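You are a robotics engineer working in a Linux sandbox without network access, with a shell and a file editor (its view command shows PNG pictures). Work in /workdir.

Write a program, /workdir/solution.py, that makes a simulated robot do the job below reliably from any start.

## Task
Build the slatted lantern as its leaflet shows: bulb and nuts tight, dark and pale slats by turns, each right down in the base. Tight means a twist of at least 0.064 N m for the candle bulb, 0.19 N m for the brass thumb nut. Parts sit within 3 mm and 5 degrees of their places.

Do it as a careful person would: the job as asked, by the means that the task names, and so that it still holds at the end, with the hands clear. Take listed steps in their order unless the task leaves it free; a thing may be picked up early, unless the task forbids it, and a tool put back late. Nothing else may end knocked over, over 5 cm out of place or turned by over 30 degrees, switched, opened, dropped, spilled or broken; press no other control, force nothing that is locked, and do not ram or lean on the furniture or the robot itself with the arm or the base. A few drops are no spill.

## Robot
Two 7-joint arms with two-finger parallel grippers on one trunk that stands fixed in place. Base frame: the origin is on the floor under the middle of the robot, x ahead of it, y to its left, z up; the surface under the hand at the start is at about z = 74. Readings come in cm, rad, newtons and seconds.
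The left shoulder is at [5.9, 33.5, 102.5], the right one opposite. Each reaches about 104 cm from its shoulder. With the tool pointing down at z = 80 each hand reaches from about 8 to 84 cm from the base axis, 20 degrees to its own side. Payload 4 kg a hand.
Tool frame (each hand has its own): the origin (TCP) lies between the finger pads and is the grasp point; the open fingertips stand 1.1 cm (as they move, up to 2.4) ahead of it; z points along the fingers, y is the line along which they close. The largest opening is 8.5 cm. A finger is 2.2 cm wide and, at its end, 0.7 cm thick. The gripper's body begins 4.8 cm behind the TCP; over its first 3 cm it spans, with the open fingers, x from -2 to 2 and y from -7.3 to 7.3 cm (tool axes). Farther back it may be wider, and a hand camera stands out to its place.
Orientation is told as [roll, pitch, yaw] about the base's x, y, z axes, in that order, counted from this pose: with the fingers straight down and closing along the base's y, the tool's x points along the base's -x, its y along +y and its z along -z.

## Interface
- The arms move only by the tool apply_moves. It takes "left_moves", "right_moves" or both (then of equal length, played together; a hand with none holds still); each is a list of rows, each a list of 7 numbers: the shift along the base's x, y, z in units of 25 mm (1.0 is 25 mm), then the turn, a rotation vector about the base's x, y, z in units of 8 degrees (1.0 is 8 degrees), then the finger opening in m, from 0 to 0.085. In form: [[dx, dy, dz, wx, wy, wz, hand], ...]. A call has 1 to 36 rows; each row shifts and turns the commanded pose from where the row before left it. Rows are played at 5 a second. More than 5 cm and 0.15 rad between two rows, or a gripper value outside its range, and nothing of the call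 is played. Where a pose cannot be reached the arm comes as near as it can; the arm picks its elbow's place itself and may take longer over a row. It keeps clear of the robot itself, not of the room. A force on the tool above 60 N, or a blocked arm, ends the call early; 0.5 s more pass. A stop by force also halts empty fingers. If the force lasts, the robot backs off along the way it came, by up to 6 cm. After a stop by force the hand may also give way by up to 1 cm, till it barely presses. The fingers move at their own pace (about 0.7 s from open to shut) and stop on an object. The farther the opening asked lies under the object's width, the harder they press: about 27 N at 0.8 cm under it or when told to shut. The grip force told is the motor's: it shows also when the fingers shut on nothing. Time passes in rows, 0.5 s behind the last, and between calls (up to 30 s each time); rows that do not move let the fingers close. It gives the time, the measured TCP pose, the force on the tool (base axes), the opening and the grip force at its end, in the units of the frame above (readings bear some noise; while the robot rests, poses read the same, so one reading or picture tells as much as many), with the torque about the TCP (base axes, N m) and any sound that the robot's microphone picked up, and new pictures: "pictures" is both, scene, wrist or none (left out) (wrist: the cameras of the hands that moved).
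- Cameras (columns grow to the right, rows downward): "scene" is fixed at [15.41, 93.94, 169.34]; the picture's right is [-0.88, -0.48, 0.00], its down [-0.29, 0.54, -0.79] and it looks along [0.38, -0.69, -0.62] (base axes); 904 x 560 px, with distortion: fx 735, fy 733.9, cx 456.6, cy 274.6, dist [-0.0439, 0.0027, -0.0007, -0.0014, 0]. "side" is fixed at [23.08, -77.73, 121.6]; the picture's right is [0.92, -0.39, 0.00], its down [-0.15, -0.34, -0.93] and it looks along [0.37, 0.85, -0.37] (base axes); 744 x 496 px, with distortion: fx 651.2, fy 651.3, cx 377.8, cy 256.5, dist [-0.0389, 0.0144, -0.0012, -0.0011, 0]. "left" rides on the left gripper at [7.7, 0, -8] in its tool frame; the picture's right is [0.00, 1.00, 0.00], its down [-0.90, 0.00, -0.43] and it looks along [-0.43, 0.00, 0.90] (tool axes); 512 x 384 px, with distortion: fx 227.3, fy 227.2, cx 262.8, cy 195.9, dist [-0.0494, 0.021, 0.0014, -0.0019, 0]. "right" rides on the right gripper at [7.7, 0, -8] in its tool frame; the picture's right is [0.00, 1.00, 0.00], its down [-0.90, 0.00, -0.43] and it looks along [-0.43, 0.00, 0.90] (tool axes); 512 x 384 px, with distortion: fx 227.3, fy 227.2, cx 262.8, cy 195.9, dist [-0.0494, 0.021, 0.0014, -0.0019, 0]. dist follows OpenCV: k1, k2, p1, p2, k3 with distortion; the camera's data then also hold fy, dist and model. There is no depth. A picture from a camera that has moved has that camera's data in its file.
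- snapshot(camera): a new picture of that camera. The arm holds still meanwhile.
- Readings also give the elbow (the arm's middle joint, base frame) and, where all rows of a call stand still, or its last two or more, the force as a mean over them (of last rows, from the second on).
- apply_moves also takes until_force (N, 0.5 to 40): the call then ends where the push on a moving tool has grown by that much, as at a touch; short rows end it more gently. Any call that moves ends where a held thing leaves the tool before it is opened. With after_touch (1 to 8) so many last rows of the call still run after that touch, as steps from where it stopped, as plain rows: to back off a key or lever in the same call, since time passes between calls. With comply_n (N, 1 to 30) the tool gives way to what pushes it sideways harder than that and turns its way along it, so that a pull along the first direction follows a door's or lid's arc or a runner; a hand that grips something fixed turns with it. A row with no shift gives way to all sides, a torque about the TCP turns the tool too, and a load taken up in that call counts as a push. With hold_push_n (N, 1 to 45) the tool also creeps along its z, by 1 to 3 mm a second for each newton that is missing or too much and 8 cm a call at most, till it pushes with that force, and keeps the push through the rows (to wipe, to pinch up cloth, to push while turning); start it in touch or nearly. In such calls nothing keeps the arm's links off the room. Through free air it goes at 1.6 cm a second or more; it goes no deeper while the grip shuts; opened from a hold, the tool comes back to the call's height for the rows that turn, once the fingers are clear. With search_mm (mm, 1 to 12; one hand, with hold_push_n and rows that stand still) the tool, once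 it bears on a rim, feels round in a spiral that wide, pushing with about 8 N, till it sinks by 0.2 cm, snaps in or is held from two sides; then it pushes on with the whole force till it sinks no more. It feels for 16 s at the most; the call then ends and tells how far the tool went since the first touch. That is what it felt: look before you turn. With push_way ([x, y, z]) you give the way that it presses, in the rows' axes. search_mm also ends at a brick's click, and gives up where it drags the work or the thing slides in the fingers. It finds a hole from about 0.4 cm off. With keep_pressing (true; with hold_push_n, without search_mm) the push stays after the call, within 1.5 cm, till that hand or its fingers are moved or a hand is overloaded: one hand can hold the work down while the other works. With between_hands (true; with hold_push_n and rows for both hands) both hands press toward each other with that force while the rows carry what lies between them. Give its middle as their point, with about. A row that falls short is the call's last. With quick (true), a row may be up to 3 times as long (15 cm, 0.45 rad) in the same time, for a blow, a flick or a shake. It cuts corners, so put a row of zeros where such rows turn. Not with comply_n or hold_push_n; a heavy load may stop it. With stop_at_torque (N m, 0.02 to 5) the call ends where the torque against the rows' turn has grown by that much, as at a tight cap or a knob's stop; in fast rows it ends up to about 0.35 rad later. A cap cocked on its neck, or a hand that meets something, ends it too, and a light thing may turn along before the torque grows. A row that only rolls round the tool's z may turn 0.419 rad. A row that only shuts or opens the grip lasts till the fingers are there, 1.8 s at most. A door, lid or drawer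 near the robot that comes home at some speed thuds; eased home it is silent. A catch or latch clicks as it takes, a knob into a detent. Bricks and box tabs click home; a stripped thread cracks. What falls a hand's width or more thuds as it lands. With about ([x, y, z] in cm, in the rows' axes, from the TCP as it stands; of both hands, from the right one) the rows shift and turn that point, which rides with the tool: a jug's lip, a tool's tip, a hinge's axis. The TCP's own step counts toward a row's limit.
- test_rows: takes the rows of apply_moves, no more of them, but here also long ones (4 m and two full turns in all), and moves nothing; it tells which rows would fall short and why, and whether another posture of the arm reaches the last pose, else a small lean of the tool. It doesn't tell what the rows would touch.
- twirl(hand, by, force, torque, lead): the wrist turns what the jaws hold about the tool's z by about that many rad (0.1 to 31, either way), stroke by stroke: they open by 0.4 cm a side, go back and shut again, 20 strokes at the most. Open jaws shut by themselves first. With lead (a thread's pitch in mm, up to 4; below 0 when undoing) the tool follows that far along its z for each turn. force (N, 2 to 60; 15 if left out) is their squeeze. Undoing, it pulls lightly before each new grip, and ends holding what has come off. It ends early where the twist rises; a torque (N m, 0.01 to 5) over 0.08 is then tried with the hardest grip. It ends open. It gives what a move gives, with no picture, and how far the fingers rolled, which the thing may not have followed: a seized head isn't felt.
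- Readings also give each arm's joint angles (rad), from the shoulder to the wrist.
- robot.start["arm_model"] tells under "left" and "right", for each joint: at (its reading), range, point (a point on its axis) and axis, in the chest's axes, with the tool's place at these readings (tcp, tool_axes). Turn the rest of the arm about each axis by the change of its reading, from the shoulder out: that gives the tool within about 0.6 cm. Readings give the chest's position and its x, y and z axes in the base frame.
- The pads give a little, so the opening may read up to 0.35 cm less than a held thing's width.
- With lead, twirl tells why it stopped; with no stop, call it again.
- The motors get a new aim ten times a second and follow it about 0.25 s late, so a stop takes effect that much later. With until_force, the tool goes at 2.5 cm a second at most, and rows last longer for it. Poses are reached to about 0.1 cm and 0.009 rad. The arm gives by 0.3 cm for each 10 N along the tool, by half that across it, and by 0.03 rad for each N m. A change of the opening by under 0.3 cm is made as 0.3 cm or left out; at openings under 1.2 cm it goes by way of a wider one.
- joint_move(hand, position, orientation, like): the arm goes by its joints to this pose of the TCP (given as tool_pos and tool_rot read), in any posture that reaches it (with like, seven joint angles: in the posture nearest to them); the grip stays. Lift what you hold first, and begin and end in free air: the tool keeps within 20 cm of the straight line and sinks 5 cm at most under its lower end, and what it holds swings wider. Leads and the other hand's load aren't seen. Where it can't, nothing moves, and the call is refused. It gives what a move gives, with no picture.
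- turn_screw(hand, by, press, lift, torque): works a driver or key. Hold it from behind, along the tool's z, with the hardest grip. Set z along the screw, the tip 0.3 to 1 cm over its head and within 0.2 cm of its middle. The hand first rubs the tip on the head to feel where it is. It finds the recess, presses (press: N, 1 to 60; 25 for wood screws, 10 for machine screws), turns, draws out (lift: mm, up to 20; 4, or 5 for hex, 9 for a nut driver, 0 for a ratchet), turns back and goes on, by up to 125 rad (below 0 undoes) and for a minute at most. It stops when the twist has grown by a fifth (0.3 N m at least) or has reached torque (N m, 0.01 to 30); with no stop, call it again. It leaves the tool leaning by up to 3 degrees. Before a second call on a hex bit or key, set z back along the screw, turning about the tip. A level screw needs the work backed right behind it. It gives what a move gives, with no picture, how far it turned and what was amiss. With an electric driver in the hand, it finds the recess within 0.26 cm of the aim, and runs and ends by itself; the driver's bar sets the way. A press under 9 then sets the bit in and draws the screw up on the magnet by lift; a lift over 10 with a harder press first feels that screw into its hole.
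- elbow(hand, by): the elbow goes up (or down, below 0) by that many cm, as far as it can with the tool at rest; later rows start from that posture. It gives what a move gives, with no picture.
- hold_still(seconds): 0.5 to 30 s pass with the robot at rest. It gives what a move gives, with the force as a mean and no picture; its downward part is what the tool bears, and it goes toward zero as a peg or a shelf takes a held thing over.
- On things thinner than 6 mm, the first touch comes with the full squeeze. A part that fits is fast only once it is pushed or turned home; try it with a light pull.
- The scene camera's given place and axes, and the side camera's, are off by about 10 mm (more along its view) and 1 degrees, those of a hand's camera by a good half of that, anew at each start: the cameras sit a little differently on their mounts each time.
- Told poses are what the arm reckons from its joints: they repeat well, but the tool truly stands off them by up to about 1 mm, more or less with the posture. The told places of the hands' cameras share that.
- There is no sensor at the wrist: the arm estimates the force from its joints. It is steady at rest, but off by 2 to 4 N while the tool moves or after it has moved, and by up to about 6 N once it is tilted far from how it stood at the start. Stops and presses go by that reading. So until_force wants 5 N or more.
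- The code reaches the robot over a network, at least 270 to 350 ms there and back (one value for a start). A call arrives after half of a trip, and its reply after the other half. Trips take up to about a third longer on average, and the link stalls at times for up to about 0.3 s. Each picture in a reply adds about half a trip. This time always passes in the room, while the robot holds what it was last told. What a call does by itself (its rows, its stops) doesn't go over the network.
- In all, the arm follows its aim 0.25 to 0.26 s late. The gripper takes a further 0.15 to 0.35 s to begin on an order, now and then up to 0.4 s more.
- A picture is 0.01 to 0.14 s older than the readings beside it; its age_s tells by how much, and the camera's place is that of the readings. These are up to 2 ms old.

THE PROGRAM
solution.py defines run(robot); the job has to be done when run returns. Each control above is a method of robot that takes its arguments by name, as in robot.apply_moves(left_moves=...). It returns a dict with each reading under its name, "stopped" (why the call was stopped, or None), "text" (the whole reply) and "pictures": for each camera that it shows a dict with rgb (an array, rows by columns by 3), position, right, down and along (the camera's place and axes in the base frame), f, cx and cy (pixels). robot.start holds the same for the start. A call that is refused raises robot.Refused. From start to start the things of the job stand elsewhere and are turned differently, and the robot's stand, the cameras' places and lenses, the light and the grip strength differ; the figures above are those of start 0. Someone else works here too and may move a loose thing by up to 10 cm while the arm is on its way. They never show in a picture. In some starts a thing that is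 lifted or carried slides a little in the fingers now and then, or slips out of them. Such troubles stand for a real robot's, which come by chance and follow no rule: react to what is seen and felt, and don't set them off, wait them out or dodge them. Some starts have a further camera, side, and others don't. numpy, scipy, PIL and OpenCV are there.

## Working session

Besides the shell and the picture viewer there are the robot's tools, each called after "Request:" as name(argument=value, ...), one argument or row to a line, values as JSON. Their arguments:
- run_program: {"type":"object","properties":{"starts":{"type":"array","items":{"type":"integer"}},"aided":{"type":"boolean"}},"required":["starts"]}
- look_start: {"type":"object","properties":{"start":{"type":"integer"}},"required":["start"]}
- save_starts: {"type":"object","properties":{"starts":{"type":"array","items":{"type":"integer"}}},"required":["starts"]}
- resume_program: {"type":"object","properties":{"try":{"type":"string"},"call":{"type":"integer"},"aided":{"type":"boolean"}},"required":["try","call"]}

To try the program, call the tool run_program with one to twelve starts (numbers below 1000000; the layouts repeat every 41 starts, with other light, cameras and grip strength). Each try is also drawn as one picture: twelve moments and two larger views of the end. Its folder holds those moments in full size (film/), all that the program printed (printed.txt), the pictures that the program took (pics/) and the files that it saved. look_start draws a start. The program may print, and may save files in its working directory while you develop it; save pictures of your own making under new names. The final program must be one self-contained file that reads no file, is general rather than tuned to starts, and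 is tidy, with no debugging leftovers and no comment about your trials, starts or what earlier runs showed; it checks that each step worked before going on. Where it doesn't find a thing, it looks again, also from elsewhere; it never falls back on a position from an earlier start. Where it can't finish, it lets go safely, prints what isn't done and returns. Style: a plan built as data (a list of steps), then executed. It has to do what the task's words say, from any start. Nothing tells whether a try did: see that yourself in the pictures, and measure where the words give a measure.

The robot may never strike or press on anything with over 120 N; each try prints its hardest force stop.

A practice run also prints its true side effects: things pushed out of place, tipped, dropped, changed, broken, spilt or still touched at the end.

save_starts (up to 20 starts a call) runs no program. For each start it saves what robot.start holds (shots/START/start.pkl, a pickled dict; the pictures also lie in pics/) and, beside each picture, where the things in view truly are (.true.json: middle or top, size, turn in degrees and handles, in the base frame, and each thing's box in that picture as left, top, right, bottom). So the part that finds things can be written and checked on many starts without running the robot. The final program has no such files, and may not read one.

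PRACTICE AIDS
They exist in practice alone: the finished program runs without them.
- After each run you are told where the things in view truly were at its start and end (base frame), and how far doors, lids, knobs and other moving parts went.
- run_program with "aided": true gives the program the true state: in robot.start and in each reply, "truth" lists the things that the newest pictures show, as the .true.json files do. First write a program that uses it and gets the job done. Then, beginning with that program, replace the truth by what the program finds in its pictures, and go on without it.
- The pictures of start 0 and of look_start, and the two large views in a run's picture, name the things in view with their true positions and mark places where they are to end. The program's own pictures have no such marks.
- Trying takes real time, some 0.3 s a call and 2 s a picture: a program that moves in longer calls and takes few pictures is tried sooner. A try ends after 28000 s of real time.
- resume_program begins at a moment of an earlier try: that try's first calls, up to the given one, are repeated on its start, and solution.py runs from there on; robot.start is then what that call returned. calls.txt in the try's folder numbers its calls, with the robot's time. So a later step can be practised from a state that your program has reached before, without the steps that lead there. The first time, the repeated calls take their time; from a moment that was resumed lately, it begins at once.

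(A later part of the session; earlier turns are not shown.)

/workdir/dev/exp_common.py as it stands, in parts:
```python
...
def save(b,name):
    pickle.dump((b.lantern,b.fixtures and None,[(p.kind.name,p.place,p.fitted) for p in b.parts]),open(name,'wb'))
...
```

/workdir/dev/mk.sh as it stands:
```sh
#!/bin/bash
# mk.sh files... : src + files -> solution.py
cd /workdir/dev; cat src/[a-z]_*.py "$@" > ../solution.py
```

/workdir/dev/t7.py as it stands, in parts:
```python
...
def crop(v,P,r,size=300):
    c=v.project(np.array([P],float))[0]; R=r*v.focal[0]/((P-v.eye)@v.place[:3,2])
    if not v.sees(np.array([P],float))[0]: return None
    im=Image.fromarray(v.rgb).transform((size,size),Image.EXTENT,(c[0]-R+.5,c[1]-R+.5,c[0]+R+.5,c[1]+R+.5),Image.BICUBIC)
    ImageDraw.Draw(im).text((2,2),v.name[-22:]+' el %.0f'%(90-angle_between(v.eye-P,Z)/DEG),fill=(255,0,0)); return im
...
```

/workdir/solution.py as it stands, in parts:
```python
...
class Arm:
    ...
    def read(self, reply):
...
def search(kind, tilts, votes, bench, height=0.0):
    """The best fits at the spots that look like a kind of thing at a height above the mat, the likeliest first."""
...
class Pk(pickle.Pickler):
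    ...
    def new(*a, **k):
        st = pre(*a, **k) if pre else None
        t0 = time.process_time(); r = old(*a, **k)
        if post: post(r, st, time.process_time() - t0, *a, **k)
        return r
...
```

View /workdir/v/ends.png

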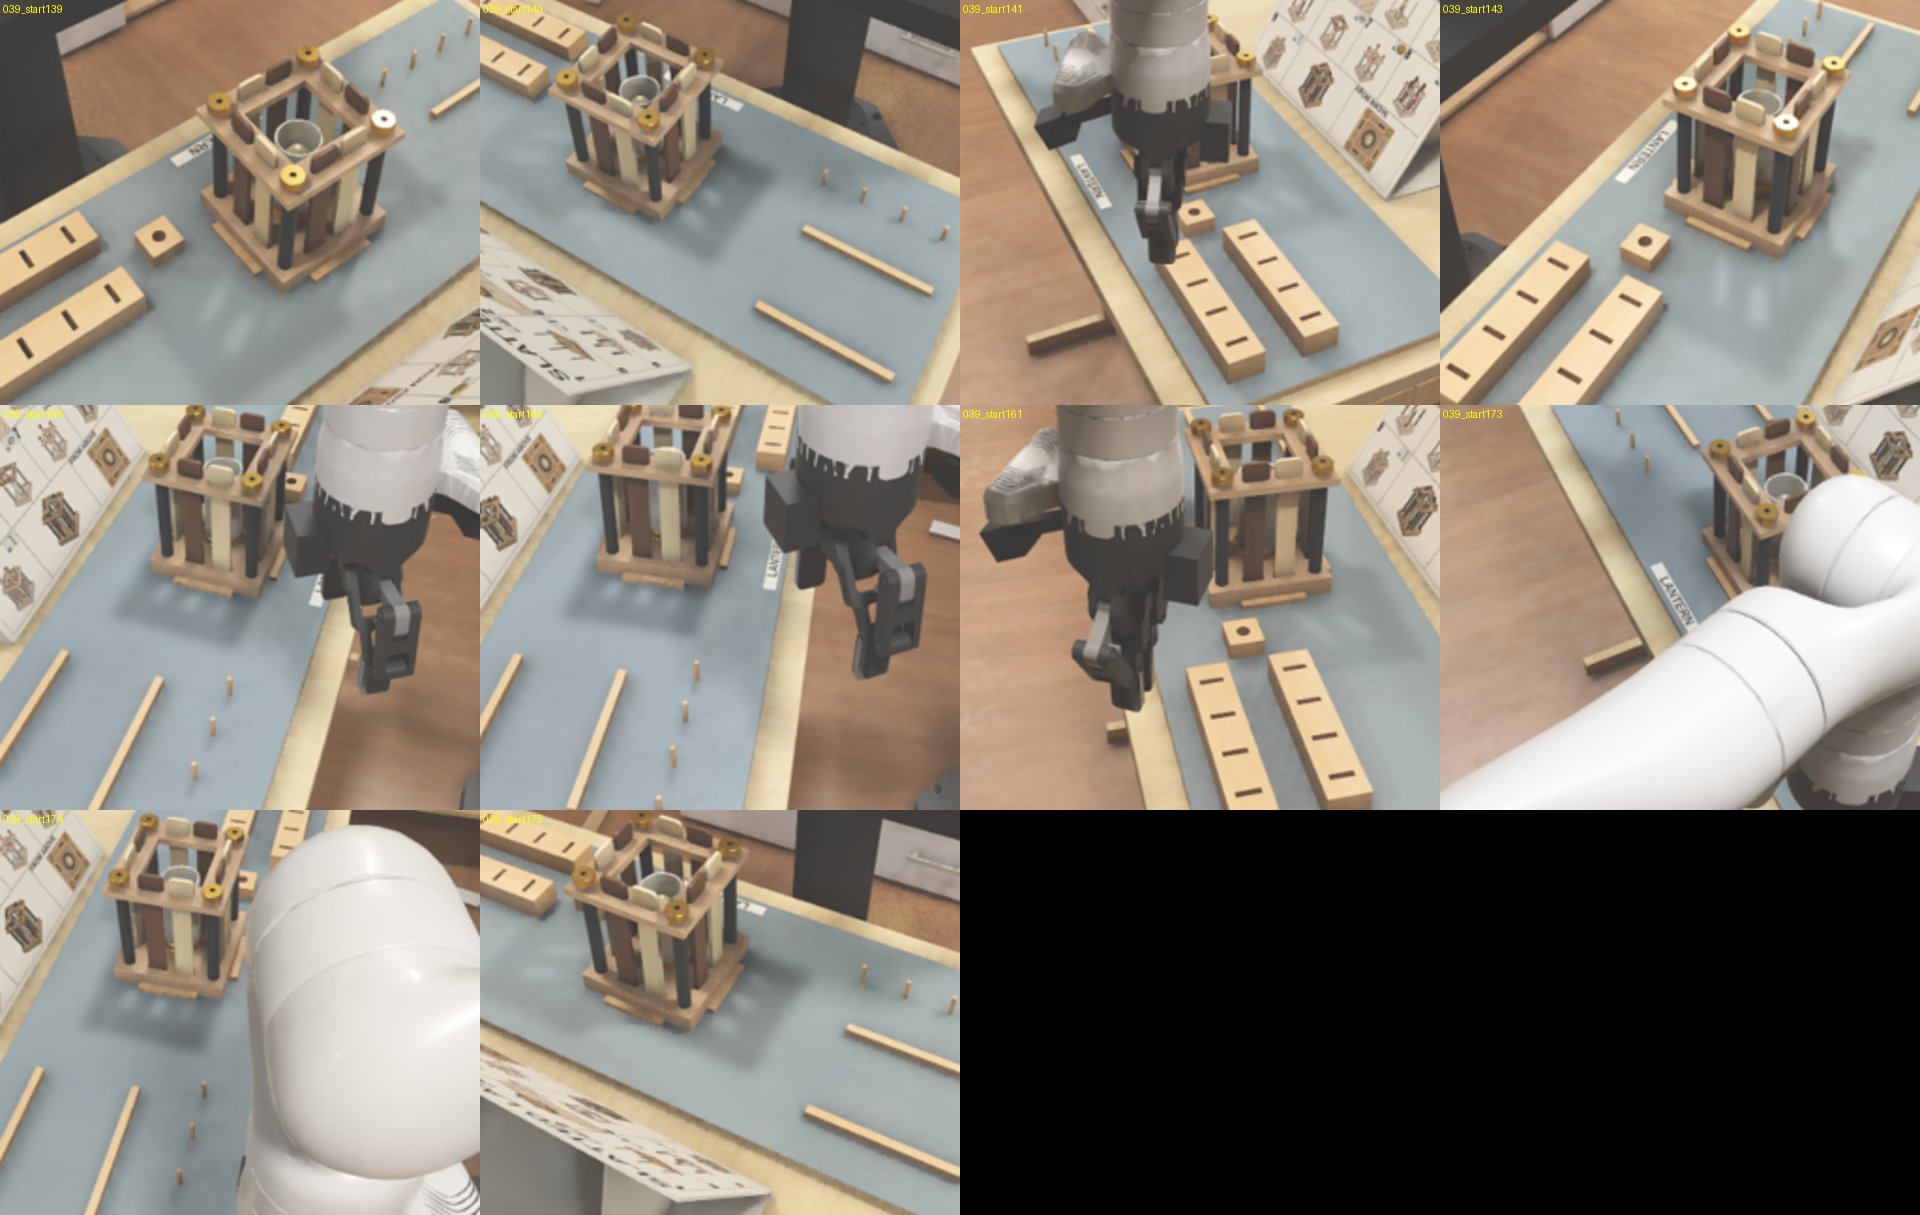

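```bash
cd /workdir/runs; f() { sed -n "/^$2 /,/^$3 /p" $1/moves.txt | grep -v snap | sed -E 's/ f \[.*sq [0-9.]+//' | cut -c1-260; }; f 039_start158 636 663; f 039_start158 675 682; echo; f 039_start160 646 666; grep -c "elbow" 039_*/moves.txt; grep -c "joint_move" 039_*/moves.txt; ls 039_start141/film | tail -4
```

```text
638 t=1714.9 apply_moves r 22  [62.5   0.2  98.83] yaw -135 lean 40 q [ 0.29  0.5  -0.33  1.67  0.4   0.3  -0.08] 
639 t=1720.2 apply_moves r 22  [ 63.83 -11.23 100.21] yaw 0 lean 67 q [ 1.51  1.23  1.67  2.12  0.89 -0.64  1.2 ] 
641 t=1721.9 apply_moves r 1  [ 64.09 -10.72 100.36] yaw 1 lean 67 q [ 1.51  1.24  1.68  2.1   0.9  -0.65  1.18] 
642 t=1725.5 apply_moves r 7 {'until_force': 12} [ 64.1  -10.78  93.43] yaw 1 lean 67 q [ 1.49  1.42  1.59  2.14  0.69 -0.71  1.2 ] 
643 t=1727.3 apply_moves r 1  [ 64.1  -10.81  93.45] yaw 1 lean 67 q [ 1.49  1.42  1.59  2.14  0.69 -0.71  1.2 ] 
644 t=1730.4 apply_moves r 11  [ 64.05 -10.72 113.12] yaw 1 lean 67 q [ 1.61  0.88  1.75  1.93  1.47 -0.45  0.92] 
645 t=1732.8 apply_moves r 7  [ 64.82 -14.32 125.79] yaw -3 lean 73 q [ 1.59  0.89  1.99  1.72  1.91 -0.57  0.5 ] 
646 t=1736.3 elbow r 0 {'hand': 'right', 'by': 30} [ 64.8  -14.31 125.8 ] yaw -3 lean 73 q [ 1.7   0.55  1.65  1.72  3.08 -0.24 -0.44] right hand out of reach, approached as far as the arm can: row 1
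648 t=1742.4 apply_moves r 24  [ 68.88  -1.1  119.24] yaw -140 lean 47 q [ 1.01  0.65  1.33  1.18  1.9  -1.19 -2.24] 
649 t=1744.9 apply_moves r 23  [ 70.13   3.12 117.38] yaw 177 lean 49 q [ 0.79  0.77  1.23  1.    1.63 -1.42 -3.06] right hand out of reach, approached as far as the arm can: row 8 (row 8: joint 7 at its end (1 is at the shoulder); short by 0.3 cm and 0.052 ra
650 t=1745.9 apply_moves l 1  [ 51.77  15.79 101.21] yaw -15 lean 35 q [ 0.14  0.14 -0.3   2.03  0.36  0.4   2.69] 
651 t=1747.0 apply_moves r 1  [ 70.     3.17 117.69] yaw 177 lean 49 q [ 0.79  0.76  1.23  1.    1.64 -1.42 -3.07] right hand out of reach, approached as far as the arm can: row 1 (row 1: joint 7 at its end (1 is at the shoulder); short by 1.7 cm and 0.0 rad)
652 t=1750.0 apply_moves l 10  [ 44.97  44.03 103.  ] yaw 30 lean 0 q [-0.34  0.26 -0.09  1.62  0.02  1.27  2.87] 
653 t=1754.3 apply_moves r 17  [ 88.93 -14.8  137.54] yaw 145 lean 89 q [ 0.83  0.85  1.46  1.    1.45 -0.43 -3.06] 
654 t=1756.0 elbow r 0 {'hand': 'right', 'by': 30} [ 88.88 -14.82 137.55] yaw 145 lean 89 q [ 0.78  0.74  1.18  1.    1.69 -0.27 -3.07] right hand out of reach, approached as far as the arm can: row 1
656 t=1757.5 apply_moves r 21  [ 88.78 -14.59 137.24] yaw 145 lean 88 q [ 0.81  0.78  1.28  1.01  1.59 -0.34 -3.06] right hand out of reach, approached as far as the arm can: row 1 (row 1: joint 7 at its end (1 is at the shoulder); short by 1.5 cm and 0.087 ra
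657 t=1758.5 apply_moves l 1  [ 44.99  43.97 105.03] yaw 30 lean 0 q [-0.34  0.24 -0.09  1.57  0.02  1.33  2.87] 
658 t=1759.6 apply_moves r 1  [ 88.71 -14.6  137.49] yaw 145 lean 88 q [ 0.81  0.78  1.28  1.    1.6  -0.35 -3.07] right hand out of reach, approached as far as the arm can: row 1 (row 1: joint 7 at its end (1 is at the shoulder); short by 1.8 cm and 0.0 rad)
659 t=1760.6 apply_moves l 1  [ 45.06  43.98 102.96] yaw 30 lean 0 q [-0.34  0.26 -0.09  1.61  0.03  1.27  2.87] 
660 t=1761.9 apply_moves r 1  [ 88.78 -15.67 138.59] yaw 143 lean 90 q [ 0.81  0.78  1.29  1.    1.59 -0.3  -3.07] 
661 t=1763.1 elbow r 0 {'hand': 'right', 'by': 30} [ 88.77 -15.66 138.63] yaw 143 lean 90 q [ 0.8   0.76  1.22  1.    1.66 -0.26 -3.08] right hand out of reach, approached as far as the arm can: row 1
663 t=1770.4 apply_moves r 30  [ 63.2  -11.43 113.18] yaw -0 lean 69 q [ 1.54  1.15  2.01  1.98  1.34 -0.82  0.85] 
677 t=1796.3 apply_moves r 1  [ 63.56 -11.59  93.34] yaw -1 lean 69 q [ 1.48  1.59  1.72  2.19  0.72 -0.86  1.  ] 
678 t=1798.0 apply_moves r 4  [ 63.55 -11.62 100.73] yaw -1 lean 69 q [ 1.49  1.41  1.84  2.15  0.93 -0.85  1.  ] 
679 t=1801.2 apply_moves r 11  [ 62.28 -25.55 117.46] yaw -21 lean 87 q [ 1.49  1.31  1.99  2.06  1.38 -0.35  0.71] 
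680 t=1806.8 elbow r 0 {'hand': 'right', 'by': 30} [ 62.24 -25.54 117.41] yaw -21 lean 87 q [ 1.57  1.03  1.73  2.07 -0.51 -0.07  2.73] right hand out of reach, approached as far as the arm can: row 1
681 t=1815.6 joint_move r 0 {'hand': 'right', 'position': [62.24, -25.54, 117.41], 'orientation': [-1.025, -1.457, 0.557], 'like': [-0.07507127494401244, 0.5333019339985958, -1.0258548004964823, 2.0321791672959293, 2.0027609075644555, 1.6702523655008152, 0.987
682 t=1823.6 apply_moves l 34  [ 52.94  38.92 109.9 ] yaw 0 lean 20 q [-0.85  0.64 -1.05  1.15  0.2   1.6   3.06] 

648 t=1676.4 apply_moves r 23  [62.58 -4.49 99.09] yaw -135 lean 38 q [ 0.23  0.47 -0.33  1.69  0.4   0.36 -0.02] 
649 t=1682.0 apply_moves r 22  [ 63.63 -16.19 100.35] yaw 0 lean 67 q [ 1.43  1.21  1.7   2.2   0.83 -0.79  1.34] 
651 t=1683.6 apply_moves r 1  [ 63.02 -15.88 100.39] yaw 1 lean 67 q [ 1.45  1.21  1.71  2.21  0.84 -0.78  1.34] 
652 t=1687.3 apply_moves r 7 {'until_force': 12} [ 63.08 -15.89  93.44] yaw 1 lean 67 q [ 1.41  1.4   1.6   2.26  0.62 -0.85  1.35] 
653 t=1688.9 apply_moves r 1  [ 63.08 -15.89  93.45] yaw 1 lean 67 q [ 1.41  1.4   1.6   2.26  0.62 -0.85  1.35] 
654 t=1692.1 apply_moves r 11  [ 63.   -15.81 113.19] yaw 1 lean 67 q [ 1.57  0.88  1.85  2.03  1.36 -0.57  1.11] 
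655 t=1694.6 apply_moves r 8  [ 63.36 -23.3  125.65] yaw -8 lean 75 q [ 1.56  0.89  2.07  1.84  1.82 -0.53  0.68] 
656 t=1698.2 elbow r 0 {'hand': 'right', 'by': 30} [ 63.34 -23.23 125.62] yaw -8 lean 75 q [ 1.72  0.57  1.81  1.85  2.95 -0.17 -0.26] right hand out of reach, approached as far as the arm can: row 1
658 t=1704.3 apply_moves r 24  [ 68.13  -8.13 119.12] yaw -142 lean 44 q [ 0.99  0.63  1.44  1.24  1.91 -1.27 -2.17] 
659 t=1706.9 apply_moves r 23  [ 69.74  -2.96 116.86] yaw 172 lean 46 q [ 0.73  0.76  1.3   1.05  1.61 -1.54 -3.06] right hand out of reach, approached as far as the arm can: row 9 (row 9: joint 7 at its end (1 is at the shoulder); short by 0.6 cm and 0.105 ra
660 t=1708.7 apply_moves l 1  [ 51.41  10.1  101.02] yaw -15 lean 35 q [ 0.3   0.2  -0.32  1.97  0.58  0.47  2.35] 
661 t=1709.8 apply_moves r 1  [ 69.74  -2.99 116.99] yaw 172 lean 46 q [ 0.74  0.78  1.33  1.04  1.59 -1.55 -3.06] right hand out of reach, approached as far as the arm can: row 1 (row 1: joint 7 at its end (1 is at the shoulder); short by 1.9 cm and 0.0 rad)
662 t=1713.5 apply_moves l 10  [ 45.01  43.88 103.  ] yaw 30 lean 0 q [-0.38  0.26 -0.14  1.62  0.03  1.26  2.85] 
663 t=1718.3 apply_moves r 19  [ 89.16 -25.02 138.29] yaw 136 lean 90 q [ 0.76  0.85  1.51  1.06  1.43 -0.4  -3.05] 
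664 t=1720.3 elbow r 0 {'hand': 'right', 'by': 30} [ 89.12 -25.05 138.3 ] yaw 136 lean 90 q [ 0.69  0.7   1.12  1.05  1.73 -0.19 -3.04] right hand out of reach, approached as far as the arm can: row 1
665 t=1725.9 joint_move r 0 {'hand': 'right', 'position': [89.12, -25.05, 138.3], 'orientation': [-1.576, 0.894, 1.48], 'like': [-0.13465726130047523, 0.6305357945106844, -0.7432226943981395, 1.0171750126829322, 1.9001488956914292, 0.5692874132917437, -2.14898
666 t=1731.8 apply_moves r 21  [ 72.79   6.24 113.13] yaw 89 lean 67 q [-0.06  1.24 -1.51  0.52  0.33  1.24 -2.03] 
039_start139/moves.txt:0
039_start140/moves.txt:0
039_start141/moves.txt:0
039_start143/moves.txt:1
039_start158/moves.txt:4
039_start160/moves.txt:2
039_start161/moves.txt:0
039_start173/moves.txt:0
039_start174/moves.txt:0
039_start175/moves.txt:0
039_start139/moves.txt:0
039_start140/moves.txt:0
039_start141/moves.txt:0
039_start143/moves.txt:1
039_start158/moves.txt:1
039_start160/moves.txt:1
039_start161/moves.txt:0
039_start173/moves.txt:0
039_start174/moves.txt:0
039_start175/moves.txt:0
08_1095s.png
09_1358s.png
10_1590s.png
11_1818s.png
```

```bash
cd /workdir/dev; for s in 175 139 161; do echo == $s; grep -n -B6 -A22 "left the tool\|turned in the fingers" /workdir/runs/039_start$s/log.txt | grep -v "^[0-9]*-      " | cut -c1-150 | head -60; done | head -150
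```

```text
== 175
109-    sight 229 lr top frame: [66.91  0.89 90.58] ax [0.1 0. ] tilt 0.1 hd -1.1 moved [-0.04 -0.04 -0.1 ] 0.4deg merit 0.71 agr 0.71 seen 1.37 cpu 0
110-    sight 233 lr top frame: [66.93  0.9  90.61] ax [ 0.  -0.1] tilt 0.1 hd -1.0 moved [-0.02 -0.06 -0.02] 0.2deg merit 0.76 agr 0.76 seen 1.66 cpu
111-STEP 10 call 233 t=598.6 real 1803: nut onto the far left rod
112-    pick 233 left [53.54 11.92 77.95] yaw 0 lean 15 held [-0.43  0.    2.73] yaw 0 lean 15 open 4.2 cost 0.22
113-    sight 236 l thumb nut: [53.94 11.92 75.22] ax [0. 0.] tilt 0.0 hd 0.0 moved [-0.03 -0.   -0.  ] 0.0deg merit 0.83 agr 0.83 seen 1.00 cpu 0.1
114-    sight 238 l thumb nut: [53.87 11.94 75.22] ax [0.1 0. ] tilt 0.1 hd 0.0 moved [-0.07  0.02 -0.  ] 0.1deg merit 0.69 agr 0.76 seen 1.00 cpu 0.1
115:nut onto the far left rod: the left arm stopped: stopped in row 5 (left hand): the held thing left the tool; the commanded pose is now the measure
116-  RECOVER 242 False
117-    survey cpu 3 lantern [66.96  0.97 77.62] ax [0. 0.] tilt 0.0 hd -1.0
131-    pick 269 left [53.5  11.95 77.95] yaw 0 lean 15 held [-0.43  0.    2.73] yaw 0 lean 15 open 4.2 cost 0.22
132-    sight 271 l thumb nut: [53.91 11.93 75.22] ax [ 0. -0.] tilt 0.0 hd -0.0 moved [-0.02 -0.01  0.  ] 0.0deg merit 0.85 agr 0.85 seen 1.00 cpu 0.
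133-    sight 273 l thumb nut: [53.8  11.96 75.22] ax [0.1 0. ] tilt 0.1 hd 0.0 moved [-0.11  0.02 -0.  ] 0.1deg merit 0.76 agr 0.76 seen 1.00 cpu 0.1
134-    sight 279 l thumb nut: [72.79  6.62 95.14] ax [ 0.7 -0.2] tilt 0.7 hd -1.1 moved [-0.03  0.05  0.01] 0.7deg merit 0.32 agr 0.73 seen 1.00 cpu 
135-    watch 281 [ 68.88  -7.94 105.7 ] yaw 75 lean 35 cpu 0.2
136-    sight 284 lr thumb nut: [72.86  6.72 93.09] ax [0.4 0.2] tilt 0.5 hd -1.1 moved [ 0.1  -0.12  0.04] 0.4deg merit 0.36 agr 0.73 seen 1.20 cpu 0
137-    steer 284 x0 miss [0.01 0.02 0.16] ax [0.39 0.24] tool [72.31  6.79 95.69] yaw -0 lean 15
--
144-    sight 343 lr thumb nut: [72.85  6.77 91.5 ] ax [-0.2 -0. ] tilt 0.2 hd -1.1 moved [ 0.    0.04 -0.12] 0.2deg merit 0.78 agr 0.78 seen 2.00 cpu
145-The nut bears 0.31 N m.
146-STEP 12 call 343 t=884.5 real 2813: nut onto the far right rod
147-    pick 343 right [54.19 -8.78 77.98] yaw 0 lean 20 held [-0.57  0.    2.76] yaw 0 lean 20 open 4.2 cost 0.24
148-    sight 346 r thumb nut: [54.76 -8.77 75.22] ax [0. 0.] tilt 0.0 hd 0.0 moved [-0.01  0.01  0.  ] 0.0deg merit 0.75 agr 0.75 seen 1.00 cpu 0.1
149-    sight 348 r thumb nut: [54.7  -8.76 75.22] ax [0.1 0. ] tilt 0.1 hd 0.0 moved [-0.05  0.01 -0.  ] 0.1deg merit 0.74 agr 0.74 seen 1.00 cpu 0.1
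150:nut onto the far right rod: the right arm stopped: stopped in row 6 (right hand): the held thing left the tool; the commanded pose is now the meas
151-  RECOVER 352 False
152-    survey cpu 4 lantern [66.9   0.98 77.62] ax [0. 0.] tilt 0.0 hd -0.7
165-    pick 378 right [ 80.84 -20.02  77.98] yaw -30 lean 30 held [-0.84  0.    2.76] yaw 0 lean 30 open 4.2 cost 0.30
166-    sight 381 r thumb nut: [ 81.68 -20.4   75.22] ax [0. 0.] tilt 0.0 hd 0.0 moved [0.11 0.04 0.  ] 0.0deg merit 0.77 agr 0.77 seen 1.00 cpu 0.1
167-    sight 383 r thumb nut: [ 81.63 -20.34  75.22] ax [ 0.1 -0. ] tilt 0.1 hd 0.0 moved [-0.05  0.06 -0.  ] 0.1deg merit 0.68 agr 0.68 seen 1.00 cp
168-    sight 389 r thumb nut: [72.67 -4.86 95.3 ] ax [0.3 0. ] tilt 0.3 hd -0.4 moved [ 0.02  0.07 -0.02] 0.3deg merit 0.17 agr 0.74 seen 1.00 cpu 0.
169-    watch 391 [ 68.89   9.75 105.58] yaw -75 lean 35 cpu 0.2
170-    sight 394 lr thumb nut: [72.62 -4.9  92.88] ax [-0.   0.1] tilt 0.1 hd -0.6 moved [ 0.01 -0.11 -0.07] 0.5deg merit 0.46 agr 0.73 seen 1.15 cpu
171-    steer 394 x0 miss [-0.03 -0.03 -0.05] ax [-0.01  0.15] tool [71.74 -4.87 95.69] yaw 0 lean 30
172-    lower 395 short 0.24 miss [-0.09  0.01] f [-1.9  0.6 -2.4] op 2.38 TOUCH
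== 139
99-    sight 217 lr corner sleeve: [61.22 11.74 77.65] ax [-0.   0.2] tilt 0.2 hd -1.4 moved [-0.03 -0.02  0.08] 0.1deg merit 0.63 agr 0.63 seen 1.31 
100-    sight 221 lr corner sleeve: [61.25 11.75 77.7 ] ax [0.  0.1] tilt 0.1 hd -1.4 moved [ 0.   -0.03  0.01] 0.1deg merit 0.79 agr 0.79 seen 1.75 c
101-STEP 8 call 221 t=596.6 real 1812: sleeve onto the near right rod
102-    pick 221 left [58.43 44.76 88.16] yaw 45 lean 10 held [-0.21  0.   12.99] yaw 0 lean 10 open 3.35 cost 0.36
103-    sight 223 l corner sleeve: [58.57 44.92 75.16] ax [ 0. -0.] tilt 0.0 hd 0.2 moved [ 0.05  0.   -0.  ] 0.3deg merit 0.88 agr 0.88 seen 1.00 cpu
104-    sight 225 l corner sleeve: [58.57 44.91 75.16] ax [0.  0.1] tilt 0.1 hd 0.2 moved [-0.01 -0.01 -0.01] 0.1deg merit 0.89 agr 0.89 seen 1.00 cpu
105:    SOUND 231 heard: thud | stopped in row 5 (left hand): the held thing left the tool; the commanded pose is now the measured one
106:sleeve onto the near right rod: the left arm stopped: stopped in row 5 (left hand): the held thing left the tool; the commanded pose is now the me
107-  RECOVER 231 False
108-    survey cpu 5 lantern [66.91  5.83 77.69] ax [0. 0.] tilt 0.0 hd -1.0
124-    pick 258 left [66.73 35.36 80.64] yaw 140 lean 3 held [-1.97  0.    0.34] yaw 0 lean 105 open 3.35 cost 1.19
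125-    sight 260 l corner sleeve: [57.56 43.03 75.98] ax [ 48.4 -38.9] tilt 77.4 hd 50.1 moved [-0.01  0.   -0.02] 0.2deg merit 0.78 agr 0.78 seen 1.
126-    sight 262 l corner sleeve: [57.53 43.08 75.94] ax [ 48.3 -38.8] tilt 77.1 hd 50.1 moved [-0.03  0.05 -0.03] 0.3deg merit 0.80 agr 0.80 seen 1.
127-    meet 267 left 5 [ 50.     6.2  104.16] yaw -90 lean 50 | take [ 50.   -5.2 109.9] yaw -90 lean 45 | grip [-0.21  0.   12.99] yaw 0 lean 10 1.5
128-    sight 269 l corner sleeve: [ 49.91   5.27 102.18] ax [ -1.3 -55. ] tilt 55.1 hd -89.5 moved [ 0.03 -0.01  0.05] 1.2deg merit 0.21 agr 0.32 see
--
250-    lower 697 short 0.18 miss [0.07 0.01] f [0.8 0.3 9.2] op 0.48 
251-    sight 699 lr dark slat: [64.99  0.2  76.24] ax [ 0.2 -0.1] tilt 0.2 hd -1.4 moved [-0.03 -0.01 -0.12] 0.3deg merit 0.54 agr 0.54 seen 0.67 cpu
252-    sight 703 lr dark slat: [65.03  0.22 76.22] ax [-0.2 -0.2] tilt 0.3 hd -2.0 moved [0.07 0.01 0.03] 0.8deg merit 0.66 agr 0.66 seen 0.75 cpu 0.
253-STEP 21 call 703 t=1828.4 real 5872: dark slat into the near side
254-    pick 703 right [ 63.82 -31.07  94.85] yaw 0 lean 35 held [-1.21  0.   19.23] yaw 0 lean 35 open 2.3 cost 1.73
255-    sight 705 r dark slat: [ 64.86 -31.54  75.63] ax [0.  2.4] tilt 2.4 hd 0.5 moved [-0.14 -0.08  0.  ] 1.3deg merit 0.77 agr 0.77 seen 0.73 cpu 
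256:dark slat into the near side: the right arm stopped: stopped in row 4 (right hand): the held thing left the tool; the commanded pose is now the me
257-  RECOVER 709 False
258-    survey cpu 4 lantern [66.9   5.85 77.69] ax [0. 0.] tilt 0.0 hd -1.2
265-    pick 735 right [ 63.68 -30.96  94.81] yaw 1 lean 35 held [-1.21  0.   19.23] yaw 0 lean 35 open 2.3 cost 1.68
266-    sight 738 r dark slat: [ 64.85 -31.61  75.59] ax [0.2 2.1] tilt 2.1 hd 0.4 moved [ 0.02  0.09 -0.01] 0.2deg merit 0.82 agr 0.82 seen 0.79 cpu 
267-    sight 745 r dark slat: [61.19  8.09 95.25] ax [ 0.3 -0.3] tilt 0.4 hd -91.0 moved [-0.06  0.07 -0.07] 0.3deg merit 0.80 agr 0.80 seen 1.00 cpu
268-    watch 746 [51.41 10.54 99.03] yaw -15 lean 35 cpu 0.2
269-    sight 749 lr dark slat: [61.11  7.92 92.45] ax [ 0.5 -0.5] tilt 0.7 hd -91.5 moved [-0.05 -0.12  0.21] 0.4deg merit 0.74 agr 0.74 seen 1.63 cp
270-    steer 754 x5 miss [-0.06 -0.02 -0.  ] ax [0.61 0.01] tool [ 61.41   6.67 111.37] yaw 89 lean 35
271-    lower 756 short 0.12 miss [-0.11  0.08] f [-0.3  2.1  2.6] op 0.48 TOUCH
272-    sight 758 lr dark slat: [61.14  7.81 76.3 ] ax [0.6 0.3] tilt 0.6 hd -91.3 moved [ 0.12 -0.16 -0.01] 0.6deg merit 0.50 agr 0.50 seen 0.97 cpu 
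273-    sight 762 lr dark slat: [61.07  7.81 76.33] ax [0.4 0.3] tilt 0.5 hd -90.9 moved [-0.05 -0.08  0.14] 0.4deg merit 0.53 agr 0.53 seen 1.05 cpu 
274-STEP 22 call 762 t=1954.7 real 6139: pale slat into the far side
275-    pick 762 right [ 63.55 -15.84  93.48] yaw 2 lean 67 held [-1.39  0.   17.89] yaw 0 lean 67 open 2.3 cost 2.58
276-    sight 765 r pale slat: [ 64.95 -16.58  75.62] ax [0.7 2.7] tilt 2.8 hd 0.9 moved [0.11 0.17 0.01] 1.0deg merit 0.55 agr 0.69 seen 0.41 cpu 0.1
277-    sight 772 r pale slat: [72.4   7.75 95.11] ax [ 0.7 -0.2] tilt 0.7 hd 89.4 moved [-0.01 -0.   -0.07] 0.2deg merit 0.75 agr 0.75 seen 0.72 cpu 
278-    watch 773 [ 61.73  10.62 105.62] yaw -15 lean 20 cpu 0.2
== 161
21-    sight 40 lr brass collar: [66.95  0.93 80.66] ax [22.9  0.4] tilt 22.9 hd 0.0 moved [-0.23 -0.05  0.11] 23.1deg merit 0.63 agr 0.64 seen 1.48 c
22-    lower 42 short 2.48 miss [ 0.1  -0.12] f [-0.3 -0.2  2.9] op 5.67 TOUCH
23-    sight 44 lr brass collar: [67.04  0.87 80.2 ] ax [23.6 -0. ] tilt 23.6 hd -0.3 moved [-0.06  0.04  0.05] 0.2deg merit 0.62 agr 0.62 seen 1.42 c
24-    lower 46 short 2.52 miss [-0.15  0.01] f [ 1.  -0.1  2.1] op 5.67 TOUCH
25-    sight 48 lr brass collar: [66.9   0.89 80.25] ax [23.5  0.5] tilt 23.5 hd -1.0 moved [-0.02 -0.04  0.06] 0.8deg merit 0.62 agr 0.62 seen 1.43 c
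26-    sight 51 lr brass collar: [66.92  0.91 81.94] ax [23.6  0.6] tilt 23.6 hd -0.9 moved [ 0.07  0.01 -0.01] 0.1deg merit 0.61 agr 0.66 seen 1.52 c
27:collar over the socket: the brass collar has turned in the fingers
28-  RECOVER 51 False
29-    meet 54 left 7 None cpu 0.8
30-    meet 54 left 7 [ 50.03   1.5  106.35] yaw 90 lean 70 | take [ 50.    -0.88 106.35] yaw 180 lean 68 | grip [-0.    0.   -0.25] yaw 143 lean 180 
31-    sight 56 l brass collar: [ 50.07  -0.83 106.23] ax [-0.3 69.8] tilt 110.1 hd -89.5 moved [ 0.03 -0.06 -0.05] 1.5deg merit 0.75 agr 0.75 seen 1.
32-    sight 59 lr brass collar: [ 50.18  -0.77 106.27] ax [-0.5 69.8] tilt 110.2 hd -88.9 moved [0.11 0.06 0.03] 0.3deg merit 0.69 agr 0.75 seen 1.93
33-    sight 62 lr brass collar: [ 50.17  -0.76 106.27] ax [-0.4 69.7] tilt 110.3 hd -89.0 moved [-0.01  0.01  0.01] 0.1deg merit 0.65 agr 0.70 seen 1
34-    meet 68 right 7 [ 49.98  -0.99 106.  ] yaw -180 lean 90 | take [ 50.     1.62 106.31] yaw 90 lean 75 | grip [-0.31  0.    2.32] yaw 0 lean 15 5
35-    sight 70 r brass collar: [ 50.    -0.58 106.11] ax [ 0.3 89.7] tilt 89.9 hd -0.3 moved [0.03 0.04 0.09] 0.3deg merit 0.35 agr 0.68 seen 1.00 cp
36-    sight 73 lr brass collar: [ 49.97  -0.6  106.16] ax [-0.1 89.1] tilt 90.9 hd 0.1 moved [-0.02 -0.02  0.05] 1.0deg merit 0.26 agr 0.73 seen 1.88
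37-    sight 76 lr brass collar: [ 49.98  -0.64 106.15] ax [-0.1 88.9] tilt 91.1 hd 0.1 moved [ 0.01 -0.03 -0.01] 0.2deg merit 0.27 agr 0.72 seen 1.88
38-    sight 84 l brass collar: [66.98  0.97 95.29] ax [ 1.8 -0.7] tilt 2.0 hd 0.0 moved [ 0.    0.09 -0.02] 1.8deg merit 0.38 agr 0.65 seen 1.00 cpu 
39-    watch 85 [ 70.03 -10.16  96.35] yaw 105 lean 20 cpu 0.3
40-    sight 88 lr brass collar: [66.97  0.96 81.58] ax [ 1.4 -1.4] tilt 2.0 hd 0.1 moved [-0.03 -0.03 -0.13] 0.7deg merit 0.46 agr 0.62 seen 1.59 cpu
41-    steer 91 x3 miss [-0.03  0.05  0.08] ax [ 0.21 -0.13] tool [66.5   1.   84.22] yaw 0 lean 16
42-    lower 92 short -0.07 miss [-0.12  0.02] f [1.9 0.  2. ] op 5.67 TOUCH
43-    sight 94 lr brass collar: [66.86  0.94 77.67] ax [2.8 0.5] tilt 2.9 hd -0.1 moved [ 0.04 -0.02  0.07] 2.7deg merit 0.50 agr 0.55 seen 1.23 cpu 
44-    sight 98 lr brass collar: [66.9   0.94 77.69] ax [0.  0.5] tilt 0.5 hd -0.1 moved [-0.04 -0.01  0.02] 0.5deg merit 0.69 agr 0.73 seen 1.80 cpu 
45-STEP 2 call 98 t=216.6 real 635: bulb into the socket
46-    pick 98 right [ 61.43 -13.55  82.08] yaw -30 lean 0 held [0.   0.   6.49] yaw 0 lean 0 open 5.25 cost 1.63
47-    sight 101 r candle bulb: [ 61.58 -13.48  75.59] ax [-0.3  0.2] tilt 0.4 hd 0.0 moved [0.09 0.09 0.  ] 0.1deg merit 0.87 agr 0.87 seen 1.00 cpu 
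48-    sight 103 r candle bulb: [ 61.56 -13.48  75.59] ax [-0.5  0.2] tilt 0.5 hd 0.0 moved [-0.01  0.   -0.  ] 0.1deg merit 0.87 agr 0.87 seen 0.89 c
49-    sight 109 r candle bulb: [67.75  1.42 95.26] ax [-6.7 -3.6] tilt 7.6 hd -0.4 moved [0.08 0.05 0.02] 0.3deg merit 0.54 agr 0.54 seen 1.00 cpu 0.
```

```bash
cd /workdir/dev; python - <<'EOF'
from PIL import Image
ims=[Image.open(f'/workdir/runs/039_start{s}/film.png').convert('RGB') for s in (141,173)]
print(ims[0].size)
w,h=ims[0].size
cs=[i.crop((0,int(i.size[1]*.55),i.size[0],i.size[1])) for i in ims]
S=Image.new('RGB',(max(c.size[0] for c in cs),sum(c.size[1] for c in cs))); y=0
for c in cs: S.paste(c,(0,y)); y+=c.size[1]
S.save('/workdir/v/two.png')
EOF
grep -h -B1 "The nut bears" /workdir/runs/039_*/log.txt | grep sight | sed -E 's/.*nut: \[([^]]*)\].*merit (\S+).*/\1 \2/' | awk '{printf "%s/%s ", $3, $4} END {print ""}'
./mk.sh; cd ..; python -m pyflakes solution.py; python - <<'EOF'
import ast,re,collections
s=open('/workdir/solution.py').read(); t=ast.parse(s)
names=collections.Counter(re.findall(r'[A-Za-z_]\w*',s))
defs=[n.name for n in ast.walk(t) if isinstance(n,(ast.FunctionDef,ast.ClassDef))]+[n.id for n in ast.walk(t) if isinstance(n,ast.Name) and isinstance(n.ctx,ast.Store)]+[a.asname or a.name for n in ast.walk(t) if isinstance(n,(ast.Import,ast.ImportFrom)) for a in n.names]
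print('once:',sorted({d for d in defs if names[d]==1}))
print(len(s.split('\n')),max(map(len,s.split('\n'))))
print([l for l in s.split('\n') if re.search(r'open\(|pickle|truth|\btrial\b.*#|#.*\b(start \d|run \d|earlier)',l)])
EOF
```

```text
(1280, 1000)
91.58/0.77 91.61/0.76 91.6/0.72 91.64/0.52 91.54/0.60 91.56/0.37 91.59/0.72 91.59/0.69 91.64/0.15 91.45/0.53 91.5/0.73 91.52/0.74 91.48/0.78 91.5/0.58 91.46/0.76 91.55/0.70 91.6/0.72 91.6/0.60 91.59/0.76 91.72/0.73 91.49/0.66 91.56/0.69 91.58/0.77 91.66/0.48 91.57/0.73 91.6/0.37 91.56/0.81 91.68/0.52 91.4/0.72 91.42/0.46 91.47/0.73 91.53/0.72 91.44/0.62 91.48/0.67 91.54/0.35 91.48/0.14 91.5/0.78 91.52/0.40 91.56/0.77 91.6/0.34 
once: []
2523 120
[]
python3.13: No module named pyflakes
```

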